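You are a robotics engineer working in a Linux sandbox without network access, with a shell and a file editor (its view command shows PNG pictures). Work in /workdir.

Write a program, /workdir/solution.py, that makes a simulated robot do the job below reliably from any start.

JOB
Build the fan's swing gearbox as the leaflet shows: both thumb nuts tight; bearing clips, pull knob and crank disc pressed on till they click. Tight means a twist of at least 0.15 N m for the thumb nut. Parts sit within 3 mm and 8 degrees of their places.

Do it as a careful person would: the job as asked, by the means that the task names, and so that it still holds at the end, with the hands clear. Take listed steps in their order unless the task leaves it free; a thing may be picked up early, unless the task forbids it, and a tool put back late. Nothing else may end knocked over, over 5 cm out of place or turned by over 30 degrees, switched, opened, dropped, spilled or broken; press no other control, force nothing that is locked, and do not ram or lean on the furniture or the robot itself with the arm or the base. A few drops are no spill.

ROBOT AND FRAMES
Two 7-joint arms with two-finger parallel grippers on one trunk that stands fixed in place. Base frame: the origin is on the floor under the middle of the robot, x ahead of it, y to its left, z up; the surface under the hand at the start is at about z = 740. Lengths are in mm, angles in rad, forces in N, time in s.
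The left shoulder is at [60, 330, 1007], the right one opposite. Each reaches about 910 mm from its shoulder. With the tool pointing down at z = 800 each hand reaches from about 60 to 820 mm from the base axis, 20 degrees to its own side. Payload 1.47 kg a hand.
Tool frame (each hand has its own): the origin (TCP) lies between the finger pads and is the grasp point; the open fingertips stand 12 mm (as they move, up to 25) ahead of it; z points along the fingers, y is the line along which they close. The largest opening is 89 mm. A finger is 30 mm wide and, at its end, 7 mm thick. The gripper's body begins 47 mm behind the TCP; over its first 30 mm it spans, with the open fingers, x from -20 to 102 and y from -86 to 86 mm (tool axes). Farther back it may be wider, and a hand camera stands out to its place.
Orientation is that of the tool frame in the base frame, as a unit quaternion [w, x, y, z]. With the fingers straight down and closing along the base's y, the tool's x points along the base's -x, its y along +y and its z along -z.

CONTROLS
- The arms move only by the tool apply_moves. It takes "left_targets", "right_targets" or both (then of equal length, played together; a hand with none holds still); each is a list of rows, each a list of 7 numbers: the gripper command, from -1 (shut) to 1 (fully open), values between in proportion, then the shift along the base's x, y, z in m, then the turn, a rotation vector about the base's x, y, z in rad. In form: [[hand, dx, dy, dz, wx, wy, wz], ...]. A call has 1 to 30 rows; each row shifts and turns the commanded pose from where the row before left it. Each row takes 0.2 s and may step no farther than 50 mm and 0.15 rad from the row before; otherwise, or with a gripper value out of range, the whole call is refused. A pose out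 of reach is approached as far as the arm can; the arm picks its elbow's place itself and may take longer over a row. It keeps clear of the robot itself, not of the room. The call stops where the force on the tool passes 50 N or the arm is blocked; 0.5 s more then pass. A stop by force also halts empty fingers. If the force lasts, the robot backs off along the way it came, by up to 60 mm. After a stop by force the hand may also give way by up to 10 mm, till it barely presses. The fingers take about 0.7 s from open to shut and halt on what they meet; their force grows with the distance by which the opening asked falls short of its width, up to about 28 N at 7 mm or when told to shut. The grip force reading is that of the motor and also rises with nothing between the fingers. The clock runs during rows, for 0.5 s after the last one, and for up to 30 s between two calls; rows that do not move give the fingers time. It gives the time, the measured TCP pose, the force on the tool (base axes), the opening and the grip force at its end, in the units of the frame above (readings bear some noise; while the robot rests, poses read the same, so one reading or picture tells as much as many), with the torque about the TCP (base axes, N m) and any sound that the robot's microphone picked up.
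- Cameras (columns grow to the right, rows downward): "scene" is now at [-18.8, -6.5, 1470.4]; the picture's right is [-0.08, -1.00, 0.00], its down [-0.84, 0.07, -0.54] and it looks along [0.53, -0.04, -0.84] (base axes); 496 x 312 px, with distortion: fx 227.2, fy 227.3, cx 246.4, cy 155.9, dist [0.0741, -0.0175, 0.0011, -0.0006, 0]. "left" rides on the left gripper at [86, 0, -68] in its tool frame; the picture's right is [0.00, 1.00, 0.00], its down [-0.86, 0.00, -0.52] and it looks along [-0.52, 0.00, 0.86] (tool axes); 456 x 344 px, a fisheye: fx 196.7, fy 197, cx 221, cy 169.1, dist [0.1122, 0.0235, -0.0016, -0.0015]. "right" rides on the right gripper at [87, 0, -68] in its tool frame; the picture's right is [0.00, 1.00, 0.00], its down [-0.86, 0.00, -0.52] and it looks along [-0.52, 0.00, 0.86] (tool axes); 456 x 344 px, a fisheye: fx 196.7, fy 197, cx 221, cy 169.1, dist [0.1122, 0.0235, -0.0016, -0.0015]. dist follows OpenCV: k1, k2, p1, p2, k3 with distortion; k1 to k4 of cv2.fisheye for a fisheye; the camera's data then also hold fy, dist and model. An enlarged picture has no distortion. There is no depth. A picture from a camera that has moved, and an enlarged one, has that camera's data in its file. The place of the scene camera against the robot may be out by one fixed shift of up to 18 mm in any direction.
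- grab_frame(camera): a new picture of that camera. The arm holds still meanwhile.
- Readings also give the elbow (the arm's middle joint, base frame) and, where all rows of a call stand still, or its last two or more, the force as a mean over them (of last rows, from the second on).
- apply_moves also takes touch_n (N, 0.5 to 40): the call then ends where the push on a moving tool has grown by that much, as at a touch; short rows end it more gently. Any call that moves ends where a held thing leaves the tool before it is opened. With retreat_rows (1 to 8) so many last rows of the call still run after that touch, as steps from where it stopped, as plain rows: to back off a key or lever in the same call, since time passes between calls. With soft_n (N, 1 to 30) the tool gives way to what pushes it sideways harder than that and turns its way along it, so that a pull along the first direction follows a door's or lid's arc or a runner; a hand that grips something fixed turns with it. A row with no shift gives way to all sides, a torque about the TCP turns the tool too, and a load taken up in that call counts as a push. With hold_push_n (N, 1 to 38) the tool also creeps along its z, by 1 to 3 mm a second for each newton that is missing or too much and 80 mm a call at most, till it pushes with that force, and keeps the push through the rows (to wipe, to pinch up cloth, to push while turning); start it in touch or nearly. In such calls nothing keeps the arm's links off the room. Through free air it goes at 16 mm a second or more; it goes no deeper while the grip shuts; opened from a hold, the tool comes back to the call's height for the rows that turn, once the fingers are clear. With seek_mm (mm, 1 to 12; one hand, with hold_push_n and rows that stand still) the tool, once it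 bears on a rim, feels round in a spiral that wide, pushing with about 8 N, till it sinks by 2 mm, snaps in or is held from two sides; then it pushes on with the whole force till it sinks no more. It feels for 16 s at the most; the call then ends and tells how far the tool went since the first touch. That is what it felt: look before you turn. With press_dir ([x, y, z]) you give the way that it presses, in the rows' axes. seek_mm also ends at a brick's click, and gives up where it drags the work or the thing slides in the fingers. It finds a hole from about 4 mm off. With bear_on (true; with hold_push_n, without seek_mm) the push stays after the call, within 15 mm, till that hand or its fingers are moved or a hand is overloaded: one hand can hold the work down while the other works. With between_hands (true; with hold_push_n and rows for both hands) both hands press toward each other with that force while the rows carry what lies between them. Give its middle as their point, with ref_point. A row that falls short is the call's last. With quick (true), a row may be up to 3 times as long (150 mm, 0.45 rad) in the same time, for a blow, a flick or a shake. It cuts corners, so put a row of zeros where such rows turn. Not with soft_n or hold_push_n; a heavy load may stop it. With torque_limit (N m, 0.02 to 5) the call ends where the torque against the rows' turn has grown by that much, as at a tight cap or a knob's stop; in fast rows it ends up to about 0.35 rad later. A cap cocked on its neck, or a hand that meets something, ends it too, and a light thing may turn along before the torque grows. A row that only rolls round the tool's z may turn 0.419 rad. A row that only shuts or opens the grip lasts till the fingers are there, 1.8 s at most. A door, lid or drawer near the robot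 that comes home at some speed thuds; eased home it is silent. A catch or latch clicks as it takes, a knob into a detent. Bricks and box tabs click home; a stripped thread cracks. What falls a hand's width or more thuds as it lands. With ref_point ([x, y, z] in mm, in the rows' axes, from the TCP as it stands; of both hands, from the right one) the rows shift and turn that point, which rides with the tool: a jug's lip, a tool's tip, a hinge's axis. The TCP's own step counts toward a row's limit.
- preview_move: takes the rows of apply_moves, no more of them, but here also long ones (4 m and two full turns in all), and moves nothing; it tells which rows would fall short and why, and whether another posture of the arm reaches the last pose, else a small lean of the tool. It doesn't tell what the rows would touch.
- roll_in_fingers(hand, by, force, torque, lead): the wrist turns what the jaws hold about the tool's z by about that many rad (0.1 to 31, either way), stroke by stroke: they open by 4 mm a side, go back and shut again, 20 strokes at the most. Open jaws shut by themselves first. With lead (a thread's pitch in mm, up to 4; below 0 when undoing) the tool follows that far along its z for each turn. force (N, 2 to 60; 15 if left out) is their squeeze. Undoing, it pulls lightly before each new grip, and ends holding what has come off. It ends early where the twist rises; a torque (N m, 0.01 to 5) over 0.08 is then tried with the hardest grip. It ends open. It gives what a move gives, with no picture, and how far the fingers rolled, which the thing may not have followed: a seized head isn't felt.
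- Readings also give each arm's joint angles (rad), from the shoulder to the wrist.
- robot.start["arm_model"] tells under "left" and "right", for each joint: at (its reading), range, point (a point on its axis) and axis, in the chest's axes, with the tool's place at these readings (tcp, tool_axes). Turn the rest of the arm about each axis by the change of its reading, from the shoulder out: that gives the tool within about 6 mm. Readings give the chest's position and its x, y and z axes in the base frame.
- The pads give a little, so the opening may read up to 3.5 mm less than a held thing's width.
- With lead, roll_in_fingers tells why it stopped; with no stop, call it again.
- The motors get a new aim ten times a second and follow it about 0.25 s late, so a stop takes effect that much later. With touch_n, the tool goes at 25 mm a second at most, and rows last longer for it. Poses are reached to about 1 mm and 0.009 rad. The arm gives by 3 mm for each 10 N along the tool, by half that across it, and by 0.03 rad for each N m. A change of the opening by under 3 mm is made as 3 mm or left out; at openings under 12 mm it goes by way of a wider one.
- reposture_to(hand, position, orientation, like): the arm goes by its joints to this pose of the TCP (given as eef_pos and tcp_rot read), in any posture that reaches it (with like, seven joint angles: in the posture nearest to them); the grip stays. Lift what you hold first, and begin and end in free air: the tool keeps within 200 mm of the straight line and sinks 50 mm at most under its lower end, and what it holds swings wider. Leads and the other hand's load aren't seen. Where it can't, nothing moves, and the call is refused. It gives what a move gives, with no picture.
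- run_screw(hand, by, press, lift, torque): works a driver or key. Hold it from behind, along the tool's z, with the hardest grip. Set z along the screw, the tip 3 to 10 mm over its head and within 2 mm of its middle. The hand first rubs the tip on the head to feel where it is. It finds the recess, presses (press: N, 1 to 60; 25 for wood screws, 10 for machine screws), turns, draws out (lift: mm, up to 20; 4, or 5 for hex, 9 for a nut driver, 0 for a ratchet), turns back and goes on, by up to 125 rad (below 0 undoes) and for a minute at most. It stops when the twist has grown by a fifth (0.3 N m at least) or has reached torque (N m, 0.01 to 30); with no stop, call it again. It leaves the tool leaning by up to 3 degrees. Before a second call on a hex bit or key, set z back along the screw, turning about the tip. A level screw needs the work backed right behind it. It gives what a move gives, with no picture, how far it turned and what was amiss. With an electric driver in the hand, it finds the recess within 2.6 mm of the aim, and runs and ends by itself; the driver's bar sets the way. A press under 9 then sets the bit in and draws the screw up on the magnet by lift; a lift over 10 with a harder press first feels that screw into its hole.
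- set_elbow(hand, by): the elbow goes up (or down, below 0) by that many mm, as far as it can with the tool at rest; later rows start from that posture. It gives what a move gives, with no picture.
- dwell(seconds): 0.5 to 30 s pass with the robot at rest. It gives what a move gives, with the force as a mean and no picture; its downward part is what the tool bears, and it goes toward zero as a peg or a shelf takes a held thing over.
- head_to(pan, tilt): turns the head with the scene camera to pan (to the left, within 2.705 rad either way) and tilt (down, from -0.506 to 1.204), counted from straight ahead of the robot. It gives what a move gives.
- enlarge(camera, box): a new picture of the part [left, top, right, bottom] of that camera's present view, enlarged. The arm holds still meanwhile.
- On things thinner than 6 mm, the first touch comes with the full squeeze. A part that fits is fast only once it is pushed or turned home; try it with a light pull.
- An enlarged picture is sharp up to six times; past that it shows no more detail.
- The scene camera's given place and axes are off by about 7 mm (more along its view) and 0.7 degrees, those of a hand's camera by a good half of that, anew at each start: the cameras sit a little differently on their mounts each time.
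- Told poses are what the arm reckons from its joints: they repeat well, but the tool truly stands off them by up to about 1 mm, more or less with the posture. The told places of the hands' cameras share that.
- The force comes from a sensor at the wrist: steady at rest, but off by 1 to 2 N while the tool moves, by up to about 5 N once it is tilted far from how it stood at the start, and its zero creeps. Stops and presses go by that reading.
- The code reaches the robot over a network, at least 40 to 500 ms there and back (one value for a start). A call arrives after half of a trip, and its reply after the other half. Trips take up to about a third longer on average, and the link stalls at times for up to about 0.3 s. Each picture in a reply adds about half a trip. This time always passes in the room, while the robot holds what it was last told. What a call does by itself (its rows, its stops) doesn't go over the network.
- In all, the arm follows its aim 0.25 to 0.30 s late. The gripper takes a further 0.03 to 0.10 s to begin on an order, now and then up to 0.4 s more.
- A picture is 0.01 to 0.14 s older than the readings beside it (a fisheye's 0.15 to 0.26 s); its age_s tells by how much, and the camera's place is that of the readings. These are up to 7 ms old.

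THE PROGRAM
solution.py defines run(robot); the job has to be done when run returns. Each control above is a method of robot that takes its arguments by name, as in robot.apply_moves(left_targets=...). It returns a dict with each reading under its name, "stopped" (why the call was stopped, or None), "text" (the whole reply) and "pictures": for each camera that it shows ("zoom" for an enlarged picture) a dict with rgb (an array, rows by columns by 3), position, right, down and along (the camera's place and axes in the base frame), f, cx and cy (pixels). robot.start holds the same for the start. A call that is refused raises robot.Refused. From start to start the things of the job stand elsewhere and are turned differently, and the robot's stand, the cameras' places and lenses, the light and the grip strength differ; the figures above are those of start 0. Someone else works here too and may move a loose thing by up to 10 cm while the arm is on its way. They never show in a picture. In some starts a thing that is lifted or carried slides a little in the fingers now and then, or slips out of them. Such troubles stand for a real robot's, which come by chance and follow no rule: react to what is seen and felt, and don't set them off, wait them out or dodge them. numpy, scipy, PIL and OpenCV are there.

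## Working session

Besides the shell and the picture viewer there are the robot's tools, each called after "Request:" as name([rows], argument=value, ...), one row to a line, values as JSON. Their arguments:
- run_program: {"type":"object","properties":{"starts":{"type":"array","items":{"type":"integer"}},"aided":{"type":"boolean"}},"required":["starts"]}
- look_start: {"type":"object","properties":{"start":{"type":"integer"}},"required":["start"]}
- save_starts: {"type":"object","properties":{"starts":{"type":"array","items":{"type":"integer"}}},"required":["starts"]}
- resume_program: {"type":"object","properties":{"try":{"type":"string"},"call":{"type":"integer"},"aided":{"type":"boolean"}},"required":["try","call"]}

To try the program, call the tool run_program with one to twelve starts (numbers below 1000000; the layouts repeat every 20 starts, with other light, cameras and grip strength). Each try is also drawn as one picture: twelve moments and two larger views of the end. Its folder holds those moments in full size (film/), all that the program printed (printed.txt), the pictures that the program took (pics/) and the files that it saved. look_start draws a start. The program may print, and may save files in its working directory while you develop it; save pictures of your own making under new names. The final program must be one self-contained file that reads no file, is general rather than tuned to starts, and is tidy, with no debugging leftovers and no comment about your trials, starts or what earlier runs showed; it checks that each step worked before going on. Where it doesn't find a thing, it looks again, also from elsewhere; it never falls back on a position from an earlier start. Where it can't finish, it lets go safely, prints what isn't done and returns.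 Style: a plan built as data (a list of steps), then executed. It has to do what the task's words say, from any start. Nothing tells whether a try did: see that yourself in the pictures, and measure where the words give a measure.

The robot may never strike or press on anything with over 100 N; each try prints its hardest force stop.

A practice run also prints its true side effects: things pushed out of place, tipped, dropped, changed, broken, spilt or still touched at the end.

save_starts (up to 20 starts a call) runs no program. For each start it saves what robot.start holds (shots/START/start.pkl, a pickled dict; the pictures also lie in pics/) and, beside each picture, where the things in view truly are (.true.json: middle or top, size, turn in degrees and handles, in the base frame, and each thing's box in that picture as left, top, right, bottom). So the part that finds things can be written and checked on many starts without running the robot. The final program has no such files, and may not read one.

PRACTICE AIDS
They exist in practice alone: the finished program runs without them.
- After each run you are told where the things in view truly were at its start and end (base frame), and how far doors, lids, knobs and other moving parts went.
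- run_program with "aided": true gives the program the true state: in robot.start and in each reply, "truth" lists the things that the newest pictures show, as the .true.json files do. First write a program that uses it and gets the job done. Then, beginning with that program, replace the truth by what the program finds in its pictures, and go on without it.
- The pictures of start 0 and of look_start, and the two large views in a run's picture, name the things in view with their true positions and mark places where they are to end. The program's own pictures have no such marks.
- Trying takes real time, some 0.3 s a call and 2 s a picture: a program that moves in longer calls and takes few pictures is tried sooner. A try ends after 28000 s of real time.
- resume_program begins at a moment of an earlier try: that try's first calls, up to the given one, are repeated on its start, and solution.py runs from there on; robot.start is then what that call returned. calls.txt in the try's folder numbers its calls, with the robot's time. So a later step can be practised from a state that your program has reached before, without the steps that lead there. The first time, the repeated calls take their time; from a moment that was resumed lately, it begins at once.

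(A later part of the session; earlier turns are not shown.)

Request:
run_program(starts=[111,117], aided=true)

```text
start 111: the program ran to its end; ended at 529 s after 234 calls; force stops 0; side effects: none; picture: runs/022_start111/film.png
truly, at the start (base frame, mm): steel worm middle [286.0, 251.0, 753.0], turned -95.0 degrees; long steel axle middle [512.0, 259.0, 775.0], turned -90.0 degrees; short brass axle middle [512.0, 171.0, 765.0], turned -90.0 degrees; long steel axle middle [512.0, 215.0, 775.0], turned -90.0 degrees; white worm wheel middle [252.0, 342.0, 756.0], turned 98.0 degrees; yellow double gear middle [561.0, 312.0, 760.0], turned -165.0 degrees; gear spacer middle [306.0, 186.0, 756.0], turned 23.0 degrees; large red gear middle [302.0, -145.0, 757.0], turned -90.0 degrees; clutch sleeve middle [379.0, 84.0, 752.0], turned 151.0 degrees; gear cover middle [525.0, -211.0, 761.0], turned -77.0 degrees; bearing clip middle [264.0, 113.0, 752.0], turned 106.0 degrees; bearing clip middle [499.0, 81.0, 752.0], turned 6.0 degrees; thumb nut middle [331.0, -3.0, 754.0], turned 119.0 degrees; thumb nut middle [317.0, 79.0, 754.0], turned -27.0 degrees; pull knob middle [293.0, -93.0, 758.0], turned 144.0 degrees; crank disc middle [229.0, 3.0, 757.0], turned -125.0 degrees
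truly, at the end (base frame, mm): steel worm middle [286.0, 251.0, 753.0], turned -95.0 degrees; long steel axle middle [512.0, 259.0, 775.0], turned -90.0 degrees; long steel axle middle [512.0, 215.0, 775.0], turned -90.0 degrees; white worm wheel middle [252.0, 342.0, 756.0], turned 98.0 degrees; yellow double gear middle [561.0, 312.0, 760.0], turned -165.0 degrees; gear spacer middle [306.0, 186.0, 756.0], turned 23.0 degrees; large red gear middle [302.0, -145.0, 757.0], turned -90.0 degrees; clutch sleeve middle [379.0, 84.0, 752.0], turned 151.0 degrees; gear cover middle [525.0, -211.0, 761.0], turned -77.0 degrees; bearing clip middle [264.0, 113.0, 752.0], turned 106.0 degrees; bearing clip middle [499.0, 81.0, 752.0], turned 6.0 degrees; thumb nut middle [331.0, -3.0, 754.0], turned 119.0 degrees; thumb nut middle [317.0, 79.0, 754.0], turned -27.0 degrees; pull knob middle [293.0, -93.0, 758.0], turned 144.0 degrees; crank disc middle [229.0, 3.0, 757.0], turned -125.0 degrees; purple plug middle [493.0, 491.0, 746.0], turned 90.0 degrees

start 117: the program ran to its end; ended at 480 s after 215 calls; force stops 0; side effects: none; picture: runs/022_start117/film.png
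truly, at the start (base frame, mm): steel worm middle [380.0, 36.0, 753.0], turned -112.0 degrees; long steel axle middle [612.0, 159.0, 775.0], turned -90.0 degrees; short brass axle middle [612.0, 71.0, 765.0], turned -90.0 degrees; long steel axle middle [612.0, 115.0, 775.0], turned -90.0 degrees; white worm wheel middle [481.0, 203.0, 756.0], turned -105.0 degrees; yellow double gear middle [444.0, -123.0, 760.0], turned 30.0 degrees; gear spacer middle [311.0, 95.0, 746.0], turned -87.0 degrees; large red gear middle [402.0, -245.0, 757.0], turned -90.0 degrees; clutch sleeve middle [510.0, -277.0, 752.0], turned 169.0 degrees; gear cover middle [622.0, -298.0, 761.0], turned -18.0 degrees; bearing clip middle [574.0, 218.0, 752.0], turned -52.0 degrees; bearing clip middle [411.0, 203.0, 752.0], turned -109.0 degrees; thumb nut middle [366.0, -437.0, 754.0], turned -4.0 degrees; thumb nut middle [560.0, -207.0, 754.0], turned 12.0 degrees; pull knob middle [695.0, -207.0, 750.0], turned -30.0 degrees; crank disc middle [633.0, -196.0, 757.0], turned 118.0 degrees
truly, at the end (base frame, mm): steel worm middle [380.0, 36.0, 753.0], turned -112.0 degrees; long steel axle middle [612.0, 159.0, 775.0], turned -90.0 degrees; short brass axle middle [612.0, 71.0, 765.0], turned -90.0 degrees; long steel axle middle [612.0, 115.0, 775.0], turned -90.0 degrees; white worm wheel middle [481.0, 203.0, 756.0], turned -105.0 degrees; yellow double gear middle [444.0, -123.0, 760.0], turned 30.0 degrees; gear spacer middle [311.0, 95.0, 746.0], turned -87.0 degrees; large red gear middle [402.0, -245.0, 757.0], turned -90.0 degrees; clutch sleeve middle [510.0, -277.0, 752.0], turned 169.0 degrees; gear cover middle [622.0, -298.0, 761.0], turned -18.0 degrees; bearing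 clip middle [574.0, 218.0, 752.0], turned -52.0 degrees; bearing clip middle [411.0, 203.0, 752.0], turned -109.0 degrees; thumb nut middle [366.0, -437.0, 754.0], turned -4.0 degrees; thumb nut middle [560.0, -207.0, 754.0], turned 12.0 degrees; pull knob middle [695.0, -207.0, 750.0], turned -30.0 degrees; crank disc middle [633.0, -196.0, 757.0], turned 118.0 degrees
```

```bash
cd /workdir && cut -c1-190 $(ls -d runs/* | tail -1)/out.txt
```

```text
  15 c9 v1   loose_fit work board at [ 512.2 -108.9  733.2] lean 1 yaw -0.2 err ? ev [   0.74    0.83 3105.74] 0.4s
  15 c9 v1   level_fit leaflet at [ 836.  -114.9  855.9] lean 1 yaw -11.2 err ? ev [   0.63    0.48 1878.74] 0.2s
  15 c10 v2   level_fit gear case at [ 546.7 -109.8  763.2] lean 1 yaw -90.1 err ? ev [   0.59    0.72 2197.08] 3.8s
  26 c14 v3   loose_fit gear case at [ 541.4 -104.3  774.1] lean 1 yaw -89.8 err ? ev [   0.73    0.39 1904.16] 3.2s
  32 c16 v4   loose_fit gear case at [ 541.2 -104.6  775.9] lean 0 yaw -89.8 err ? ev [   0.73    0.97 2095.11] 1.7s
  40 c20 v5   loose_fit gear case at [ 543.7 -100.6  773.8] lean 0 yaw -89.7 err ? ev [   0.69    0.8  2119.95] 1.7s
  46 c22 v6   loose_fit gear case at [ 535.  -104.9  774.2] lean 0 yaw -89.8 err ? ev [   0.65    0.84 2115.46] 1.7s
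  52 c24 v7   loose_fit gear case at [531.9 -99.7 774. ] lean 0 yaw -89.7 err ? ev [   0.66    0.82 2091.32] 1.7s
  57 c26 v8   loose_fit gear case at [534.4 -94.3 773.6] lean 0 yaw -89.8 err ? ev [   0.78    0.96 1864.62] 1.6s
  57 c26 v8 hand_eye [-3.8  -4.9  -3.43] [-5.05  2.18  1.22] [537.81 -99.37 748.14] 0.11
  72 c32 v9   loose_fit gear case at [ 538.9 -100.   775. ] lean 0 yaw -90.0 err ? ev [   0.77    0.55 1870.74] 3.1s
  78 c34 v10   loose_fit gear case at [539.2 -99.9 775.2] lean 0 yaw -90.0 err ? ev [   0.74    0.97 1933.84] 1.5s
  84 c36 v11   loose_fit gear case at [ 538.6 -101.6  774.7] lean 0 yaw -90.0 err ? ev [   0.7     0.78 2107.65] 1.5s
  90 c38 v12   loose_fit gear case at [537.8 -98.  775.2] lean 0 yaw -89.9 err ? ev [   0.66    0.84 2096.09] 1.6s
  95 c40 v13   loose_fit gear case at [535.6 -98.1 775.1] lean 0 yaw -90.0 err ? ev [   0.64    0.83 2125.02] 1.6s
 100 c42 v14   loose_fit gear case at [ 534.3 -100.1  775. ] lean 0 yaw -90.0 err ? ev [   0.75    0.97 1898.38] 1.6s
 100 c42 v14 hand_eye [ 2.23 -0.75  0.13] [-2.45  0.47 -0.03] [ 536.7  -100.03  748.16] 0.09
 176 c91 v31   locate gear cover at [ 621.6 -297.7  761.4] lean 0 yaw -198.1 err [-0.4  0.3  0.4] ev [   0.86    0.88 1735.76] merit 1552 OK 2.7s
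 184 c95 v33   locate large red gear at [ 401.6 -244.9  756.8] lean 0 yaw -109.4 err [-0.4  0.1 -0.2] ev [  0.73   0.53 483.75] merit 287 OK 1.1s
 184 c95 v33   locate crank disc at [ 394.7 -251.2  755.6] lean 88 yaw -162.8 err [-238.3  -55.2   -1.4] ev [  0.2    0.08 345.46] merit -45 no 12.2s
 184 c95 v33   locate gear spacer at [ 389.9 -241.9  750.6] lean 90 yaw -9.2 err [  78.9 -336.9    4.6] ev [  0.3    0.14 178.2 ] merit -5 no 1.0s
 206 c101 v35   locate yellow double gear at [ 443.7 -122.7  759.9] lean 0 yaw -0.0 err [-0.3  0.3 -0.1] ev [  0.61   0.62 586.07] merit 305 OK 1.3s
 206 c101 v35   locate crank disc at [ 443.7 -122.8  764.9] lean 179 yaw 0.0 err [-189.3   73.2    7.9] ev [  0.29  -0.03 403.35] merit -41 no 9.4s
 206 c101 v35   locate thumb nut at [ 433.9 -120.5  751.4] lean 89 yaw 5.6 err [-126.1   86.5   -2.6] ev [  0.25   0.2  217.15] merit -9 no 1.2s
 206 c101 v35   locate bearing clip at [ 454.2 -128.1  757.8] lean 4 yaw -216.4 err [  43.2 -331.1    5.8] ev [  0.26   0.26 250.78] merit -3 no 5.0s
 206 c101 v35   locate gear spacer at [ 444.1 -114.1  751.9] lean 86 yaw -235.0 err [ 133.1 -209.1    5.9] ev [  0.27   0.1  196.34] merit -12 no 0.5s
 206 c101 v35   locate steel worm at [ 444.1 -120.6  763. ] lean 65 yaw -13.5 err [  64.1 -156.6   10. ] ev [  0.38   0.   306.77] merit -5 no 1.1s
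 206 c101 v35   locate long steel axle at [ 441.9 -126.7  772.9] lean 3 yaw -234.5 err [-170.1 -241.7   -2.1] ev [  0.23  -0.   157.59] merit -22 no 0.9s
 206 c101 v35   locate short brass axle at [ 443.2 -122.5  757. ] lean 2 yaw -228.0 err [-168.8 -193.5   -8. ] ev [  0.42  -0.1  129.51] merit -3 no 0.8s
 232 c105 v37   locate white worm wheel at [480.5 202.9 756.5] lean 0 yaw 0.0 err [-0.5 -0.1  0.5] ev [  0.67   0.56 564.32] merit 309 OK 1.3s
 232 c105 v37   locate crank disc at [479.6 202.2 753.2] lean 135 yaw -76.3 err [-153.4  398.2   -3.8] ev [  0.32   0.25 409.78] merit 14 no 11.8s
 232 c105 v37   locate pull knob at [482.  200.9 759.1] lean 122 yaw -137.0 err [-213.   407.9    9.1] ev [  0.2    0.24 473.49] merit -30 no 1.8s
 232 c105 v37   locate gear spacer at [481.8 204.  757.4] lean 82 yaw 68.3 err [170.8 109.   11.4] ev [  0.29   0.21 187.46] merit -1 no 0.6s
 232 c105 v37   locate steel worm at [492.7 200.7 770.9] lean 68 yaw -6.8 err [112.7 164.7  17.9] ev [  0.25   0.16 331.65] merit -18 no 1.1s
 232 c105 v37   locate long steel axle at [491.5 204.2 777.2] lean 24 yaw -80.1 err [-120.5   45.2    2.2] ev [  0.24   0.24 158.56] merit -5 no 0.7s
 258 c111 v39   locate crank disc at [ 632.4 -196.1  756.9] lean 0 yaw -242.0 err [-0.6 -0.1 -0.1] ev [  0.74   0.81 468.71] merit 348 OK 9.6s
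 258 c111 v39   locate pull knob at [ 632.4 -195.4  756.8] lean 65 yaw 72.5 err [-62.6  11.6   6.8] ev [  0.27   0.1  370.66] merit -23 no 1.2s
 258 c111 v39   locate gear spacer at [ 633.8 -203.   752.2] lean 89 yaw -265.1 err [ 322.8 -298.     6.2] ev [  0.31   0.33 198.16] merit 12 no 0.5s
 258 c111 v39   locate steel worm at [ 627.6 -201.   767.3] lean 65 yaw -254.0 err [ 247.6 -237.    14.3] ev [  0.21   0.15 333.94] merit -31 no 0.9s
 258 c111 v39   locate long steel axle at [ 628.3 -206.7  774.6] lean 5 yaw -136.5 err [  16.3 -321.7   -0.4] ev [  0.17   0.17 164.66] merit -20 no 0.6s
 278 c117 v41   locate pull knob at [ 694.8 -207.3  750.4] lean 90 yaw -120.2 err [-0.2 -0.3  0.4] ev [  0.76   0.77 383.95] merit 264 OK 1.3s
 278 c117 v41   locate gear spacer at [ 691.8 -212.7  750.8] lean 90 yaw 59.1 err [ 380.8 -307.7    4.8] ev [  0.66   0.05 157.5 ] merit 41 no 0.5s
 278 c117 v41   locate steel worm at [ 697.  -211.7  762.4] lean 61 yaw -239.8 err [ 317.  -247.7    9.4] ev [  0.19   0.39 354.12] merit -3 no 0.9s
 278 c117 v41   locate long steel axle at [ 684.9 -192.1  759.4] lean 89 yaw -269.6 err [  72.9 -307.1  -15.6] ev [  0.4   -0.01 261.56] merit -2 no 0.6s
 288 c123 v43   locate thumb nut at [ 559.4 -207.2  754.4] lean 0 yaw -210.9 err [-0.6 -0.2  0.4] ev [  0.76   0.82 313.9 ] merit 243 OK 1.6s
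 288 c123 v43   locate bearing clip at [ 559.9 -207.4  764. ] lean 28 yaw -208.6 err [ -14.1 -425.4   12. ] ev [  0.28   0.39 282.95] merit 18 no 7.2s
 288 c123 v43   locate gear spacer at [ 561.4 -211.5  758.9] lean 90 yaw 68.3 err [ 250.4 -306.5   12.9] ev [  0.28   0.11 196.04] merit -10 no 0.8s
 288 c123 v43   locate steel worm at [ 562.5 -210.2  763.1] lean 67 yaw 41.6 err [ 182.5 -246.2   10.1] ev [  0.29  -0.02 313.01] merit -31 no 1.4s
 288 c123 v43   locate long steel axle at [ 563.  -211.9  772.3] lean 1 yaw -29.7 err [ -49.  -326.9   -2.7] ev [  0.27  -0.03 164.97] merit -19 no 0.9s
 288 c123 v43   locate short brass axle at [ 566.3 -206.3  772.6] lean 24 yaw -71.9 err [ -45.7 -277.3    7.6] ev [  0.28   0.34 125.44] merit 5 no 0.7s
 312 c131 v45   locate thumb nut at [414.8 203.3 760.3] lean 65 yaw -21.8 err [-145.2  410.3    6.3] ev [  0.36   0.32 274.02] merit 26 no 1.0s
 312 c131 v45   locate bearing clip at [410.5 203.  752.5] lean 90 yaw -18.8 err [-0.5 -0.   0.5] ev [  0.66   0.79 271.7 ] merit 164 OK 4.5s
 312 c131 v45   locate gear spacer at [410.2 201.3 754.1] lean 84 yaw 66.8 err [ 99.2 106.3   8.1] ev [  0.4    0.23 188.61] merit 18 no 0.5s
 312 c131 v45   locate steel worm at [408.3 205.1 739.5] lean 11 yaw -195.5 err [ 28.3 169.1 -13.5] ev [  0.24   0.02 367.31] merit -43 no 0.9s
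 312 c131 v45   locate long steel axle at [416.2 211.1 772.4] lean 1 yaw -0.0 err [-195.8   52.1   -2.6] ev [  0.15   0.02 158.74] merit -30 no 0.6s
 312 c131 v45   locate short brass axle at [411.  210.9 757.4] lean 90 yaw 71.4 err [-201.   139.9   -7.6] ev [  0.35   0.3  181.88] merit 18 no 0.5s
 328 c137 v47   locate thumb nut at [ 365.4 -436.4  754.4] lean 0 yaw 76.7 err [-0.6  0.6  0.4] ev [  0.68   0.73 313.06] merit 200 OK 0.9s
 328 c137 v47   locate bearing clip at [ 365.4 -437.5  766. ] lean 27 yaw -92.2 err [ -45.6 -640.5   14. ] ev [  0.29   0.41 283.04] merit 22 no 4.4s
 328 c137 v47   locate gear spacer at [ 366.7 -439.9  745.2] lean 80 yaw 42.3 err [  55.7 -534.9   -0.8] ev [  0.34   0.21 193.01] merit 7 no 0.5s
 328 c137 v47   locate steel worm at [ 370.7 -439.1  767.4] lean 60 yaw -9.6 err [  -9.3 -475.1   14.4] ev [  0.28   0.01 323.5 ] merit -30 no 0.7s
 328 c137 v47   locate long steel axle at [ 362.9 -430.4  777.7] lean 27 yaw -71.1 err [-249.1 -545.4    2.7] ev [  0.24   0.03 142.23] merit -16 no 0.5s
 328 c137 v47   locate short brass axle at [ 372.3 -432.4  754.4] lean 22 yaw -77.8 err [-239.7 -503.4  -10.6] ev [  0.23   0.27 120.  ] merit -3 no 0.4s
 344 c143 v49   locate clutch sleeve at [ 509.4 -276.7  752.5] lean 0 yaw -263.2 err [-0.6  0.3  0.5] ev [  0.66   0.94 269.56] merit 198 OK 1.0s
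 344 c143 v49   locate gear spacer at [ 511.3 -274.8  750.1] lean 19 yaw -130.1 err [ 200.3 -369.8    4.1] ev [  0.36   0.04 253.31] merit -3 no 0.6s
 356 c148 v51   locate bearing clip at [574.2 218.7 752.5] lean 90 yaw 38.4 err [0.2 0.7 0.5] ev [  0.6    0.77 280.4 ] merit 151 OK 4.6s
 356 c148 v51   locate gear spacer at [575.5 217.6 752.8] lean 60 yaw -48.3 err [264.5 122.6   6.8] ev [  0.5    0.02 197.28] merit 17 no 0.5s
 356 c148 v51   locate steel worm at [574.6 223.  767.5] lean 68 yaw -246.6 err [194.6 187.   14.5] ev [  0.24  -0.   346.17] merit -45 no 0.8s
 356 c148 v51   locate long steel axle at [577.1 225.  763.7] lean 24 yaw -252.6 err [-34.9  66.  -11.3] ev [  0.26   0.05 142.5 ] merit -13 no 0.5s
 356 c148 v51   locate short brass axle at [577.1 210.6 753.9] lean 90 yaw -231.1 err [-34.9 139.6 -11.1] ev [  0.38   0.27 183.87] merit 20 no 0.5s
 377 c157 v53   locate gear spacer at [ 638.5 -499.9  748.9] lean 57 yaw 89.5 err [ 327.5 -594.9    2.9] ev [  0.34   0.11 197.65] merit -1 no 0.5s
 377 c157 v53   locate steel worm at [ 633.9 -518.3  772.4] lean 42 yaw -79.1 err [ 253.9 -554.3   19.4] ev [  0.18  -0.02 361.51] merit -67 no 0.9s
 377 c157 v53   locate long steel axle at [ 638.9 -499.6  758.9] lean 90 yaw 0.2 err [  26.9 -614.6  -16.1] ev [  0.39   0.   259.85] merit -3 no 0.5s
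 383 c161 v55   locate gear spacer at [ 642.5 -500.6  750.2] lean 57 yaw 89.7 err [ 331.5 -595.6    4.2] ev [  0.34   0.15 198.93] merit 2 no 0.5s
 383 c161 v55   locate steel worm at [ 641.2 -518.2  772.4] lean 44 yaw 77.6 err [ 261.2 -554.2   19.4] ev [  0.19  -0.02 363.35] merit -65 no 0.8s
 383 c161 v55   locate long steel axle at [ 644.4 -500.2  759.9] lean 90 yaw 0.3 err [  32.4 -615.2  -15.1] ev [  0.4    0.   266.53] merit -0 no 0.5s
 383 c161 v55 PRINT Looking for the gear spacer: a place is out of the cameras' reach.
 390 c165 v57   locate gear spacer at [ 457.4 -500.   748.4] lean 57 yaw 89.8 err [ 146.4 -595.     2.4] ev [  0.35   0.17 199.18] merit 6 no 0.5s
 390 c165 v57   locate steel worm at [ 459.7 -517.6  769.9] lean 37 yaw -81.9 err [  79.7 -553.6   16.9] ev [  0.19   0.04 368.49] merit -55 no 0.8s
 390 c165 v57   locate long steel axle at [ 470.4 -499.6  758. ] lean 89 yaw -0.1 err [-141.6 -614.6  -17. ] ev [  0.3   -0.   266.14] merit -21 no 0.5s
 398 c169 v59   locate gear spacer at [ 757.4 -524.4  750.6] lean 63 yaw -269.9 err [ 446.4 -619.4    4.6] ev [  0.29   0.11 202.46] merit -8 no 0.5s
 398 c169 v59   locate steel worm at [ 753.6 -498.6  745.1] lean 7 yaw -1.5 err [ 373.6 -534.6   -7.9] ev [  0.18   0.   394.33] merit -68 no 0.9s
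 398 c169 v59   locate long steel axle at [ 758.5 -512.1  751.4] lean 63 yaw -165.1 err [ 146.5 -627.1  -23.6] ev [  0.29   0.   243.03] merit -22 no 0.5s
 405 c173 v61   locate gear spacer at [ 559.3 -500.3  749.5] lean 56 yaw -268.6 err [ 248.3 -595.3    3.5] ev [  0.34   0.05 198.81] merit -5 no 0.5s
 405 c173 v61   locate steel worm at [ 580.3 -518.   770.7] lean 42 yaw 78.6 err [ 200.3 -554.    17.7] ev [  0.19   0.   366.36] merit -60 no 0.8s
 405 c173 v61   locate long steel axle at [ 563.1 -500.2  759.7] lean 90 yaw -0.1 err [ -48.9 -615.2  -15.3] ev [  0.38   0.02 256.85] merit -2 no 0.5s
 412 c177 v63   locate gear spacer at [ 601.9 -499.9  748.3] lean 56 yaw -270.0 err [ 290.9 -594.9    2.3] ev [  0.33   0.24 199.01] merit 8 no 0.5s
 412 c177 v63   locate steel worm at [ 585.2 -518.2  771. ] lean 44 yaw 76.8 err [ 205.2 -554.2   18. ] ev [  0.17   0.   365.93] merit -66 no 0.8s
 412 c177 v63   locate long steel axle at [ 594.9 -499.6  758.4] lean 90 yaw -0.2 err [ -17.1 -614.6  -16.6] ev [  0.38   0.02 256.83] merit -2 no 0.5s
 420 c181 v65   locate gear spacer at [ 306.1 -521.6  748. ] lean 69 yaw -266.8 err [  -4.9 -616.6    2. ] ev [  0.28   0.11 200.65] merit -11 no 0.5s
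 420 c181 v65   locate steel worm at [ 303.8 -516.4  743.9] lean 6 yaw -265.9 err [ -76.2 -552.4   -9.1] ev [  0.23   0.08 366.09] merit -37 no 0.8s
 420 c181 v65   locate long steel axle at [ 292.4 -491.5  746.9] lean 90 yaw 89.9 err [-319.6 -606.5  -28.1] ev [  0.47   0.18 263.21] merit 39 OK 0.5s
 420 c181 v65   locate short brass axle at [ 299.3 -494.5  743.3] lean 88 yaw -270.0 err [-312.7 -565.5  -21.7] ev [  0.38   0.   186.7 ] merit -3 no 0.5s
 430 c187 v67   locate gear spacer at [ 641.7 -500.1  750.2] lean 60 yaw 88.8 err [ 330.7 -595.1    4.2] ev [  0.35   0.06 197.8 ] merit -3 no 0.5s
 430 c187 v67   locate steel worm at [ 649.8 -495.4  745.7] lean 4 yaw -258.6 err [ 269.8 -531.4   -7.3] ev [  0.13   0.   358.94] merit -76 no 0.9s
 430 c187 v67   locate long steel axle at [ 642.9 -495.5  754.6] lean 66 yaw -12.6 err [  30.9 -610.5  -20.4] ev [  0.31   0.06 260.63] merit -13 no 0.6s
 437 c191 v69   locate gear spacer at [ 454.3 -500.2  750.3] lean 60 yaw 88.9 err [ 143.3 -595.2    4.3] ev [  0.36   0.17 197.39] merit 7 no 0.5s
 437 c191 v69   locate steel worm at [ 446.1 -515.7  744. ] lean 13 yaw 88.1 err [  66.1 -551.7   -9. ] ev [  0.23  -0.08 370.52] merit -62 no 0.8s
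 437 c191 v69   locate long steel axle at [ 429.3 -494.8  751.8] lean 89 yaw 0.2 err [-182.7 -609.8  -23.2] ev [  0.41  -0.01 265.09] merit 2 no 0.6s
 444 c195 v71   locate gear spacer at [ 530.8 -500.6  750.8] lean 60 yaw 88.9 err [ 219.8 -595.6    4.8] ev [  0.32   0.19 196.69] merit 3 no 0.6s
 444 c195 v71   locate steel worm at [ 517.7 -506.4  782.2] lean 66 yaw 42.4 err [ 137.7 -542.4   29.2] ev [  0.15   0.01 341.31] merit -69 no 0.9s
 444 c195 v71   locate long steel axle at [ 505.4 -495.1  752.2] lean 88 yaw -0.5 err [-106.6 -610.1  -22.8] ev [  0.36  -0.   264.97] merit -8 no 0.5s
 451 c199 v73   locate gear spacer at [ 368.4 -523.9  746.4] lean 90 yaw -222.4 err [  57.4 -618.9    0.4] ev [  0.28   0.16 170.5 ] merit -7 no 0.5s
 451 c199 v73   locate steel worm at [ 358.8 -523.7  742. ] lean 5 yaw -5.7 err [ -21.2 -559.7  -11. ] ev [  0.26   0.07 399.2 ] merit -34 no 0.8s
 451 c199 v73   locate long steel axle at [ 352.7 -494.8  751.5] lean 86 yaw -0.6 err [-259.3 -609.8  -23.5] ev [  0.41   0.02 261.71] merit 4 no 0.5s
 451 c199 v73   locate short brass axle at [ 363.2 -494.9  752.2] lean 85 yaw -0.9 err [-248.8 -565.9  -12.8] ev [  0.35   0.01 182.32] merit -6 no 0.5s
 460 c205 v75   locate gear spacer at [ 384.1 -523.4  741.2] lean 90 yaw -215.8 err [  73.1 -618.4   -4.8] ev [  0.31   0.18 158.79] merit 0 no 0.5s
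 460 c205 v75   locate steel worm at [ 382.6 -517.4  744.5] lean 6 yaw 86.0 err [   2.6 -553.4   -8.5] ev [  0.23   0.12 370.22] merit -33 no 0.8s
 460 c205 v75   locate long steel axle at [ 380.2 -515.9  746.4] lean 90 yaw 0.2 err [-231.8 -630.9  -28.6] ev [  0.41   0.18 267.27] merit 24 no 0.5s
 470 c211 v77   locate gear spacer at [ 764.  -518.6  751.7] lean 89 yaw 0.4 err [ 453.  -613.6    5.7] ev [  0.22   0.21 168.84] merit -10 no 0.5s
 470 c211 v77   locate steel worm at [ 775.3 -514.9  747.7] lean 14 yaw 89.6 err [ 395.3 -550.9   -5.3] ev [  0.24   0.09 386.82] merit -37 no 0.8s
 470 c211 v77   locate long steel axle at [ 750.  -515.1  752.3] lean 90 yaw 0.1 err [ 138.  -630.1  -22.7] ev [  0.46   0.23 266.45] merit 37 OK 0.5s
 480 c215 v79   locate gear spacer at [613.3  61.7 746. ] lean 83 yaw -268.5 err [302.3 -33.3  -0. ] ev [ 0.6   0.37 74.37] merit 23 OK 0.5s
 480 c215 v79   locate steel worm at [612.3  70.2 776.8] lean 85 yaw 40.9 err [232.3  34.2  23.8] ev [  0.28   0.02 296.4 ] merit -27 no 1.1s
 480 c215 v79   locate short brass axle at [611.5  71.1 765. ] lean 0 yaw -71.0 err [-0.5  0.1  0. ] ev [  0.69   0.87 101.82] merit 73 OK 0.5s
 480 c215 v79 SURVEY missing ['gear spacer', 'steel worm'] board [ 502.31 -100.69  748.  ] -0.08 leaflet [775.67 -98.37 740.  ] -11.1 379s
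 480 c215 v79 END real 474 cpu 171
```

```bash
cd /workdir; ls; wc -l src/*.py dev/*
```

```text
__pycache__
dev
pics
runs
shots
solution.py
src
start0
    119 src/a_base.py
     55 src/b_kin.py
    137 src/c_shape.py
    165 src/d_parts.py
    347 src/e_vision.py
    129 src/f_hand.py
    153 src/g_bench.py
    177 src/i_crew.py
      2 src/z_run.py
    760 dev/_all.py
     72 dev/b_kin_old.py
     17 dev/blue.pkl
      5 dev/build.sh
     27 dev/cal.pkl
     87 dev/case_par.pkl
      3 dev/case_par3.pkl
     58 dev/collect.py
   8467 dev/cols.pkl
      8 dev/data.py
     23 dev/e1.py
     14 dev/e2.py
     13 dev/e3.py
     14 dev/e4.py
     10 dev/e5.py
     32 dev/e6.py
    103 dev/fit0.py
     41 dev/gt.pkl
     62 dev/harness.py
     33 dev/lib.py
     30 dev/m_case.py
     22 dev/m_case2.py
     19 dev/m_case3.py
     40 dev/m_fing.py
     21 dev/m_left.py
     31 dev/m_parts.py
     18 dev/m_parts2.py
     13 dev/meas.py
      3 dev/mk.sh
     13 dev/mont.py
     16 dev/t.py
     18 dev/t_boot.py
     37 dev/t_cal.py
     48 dev/t_col.py
     46 dev/x0.py
     35 dev/x1.py
  11543 total
```

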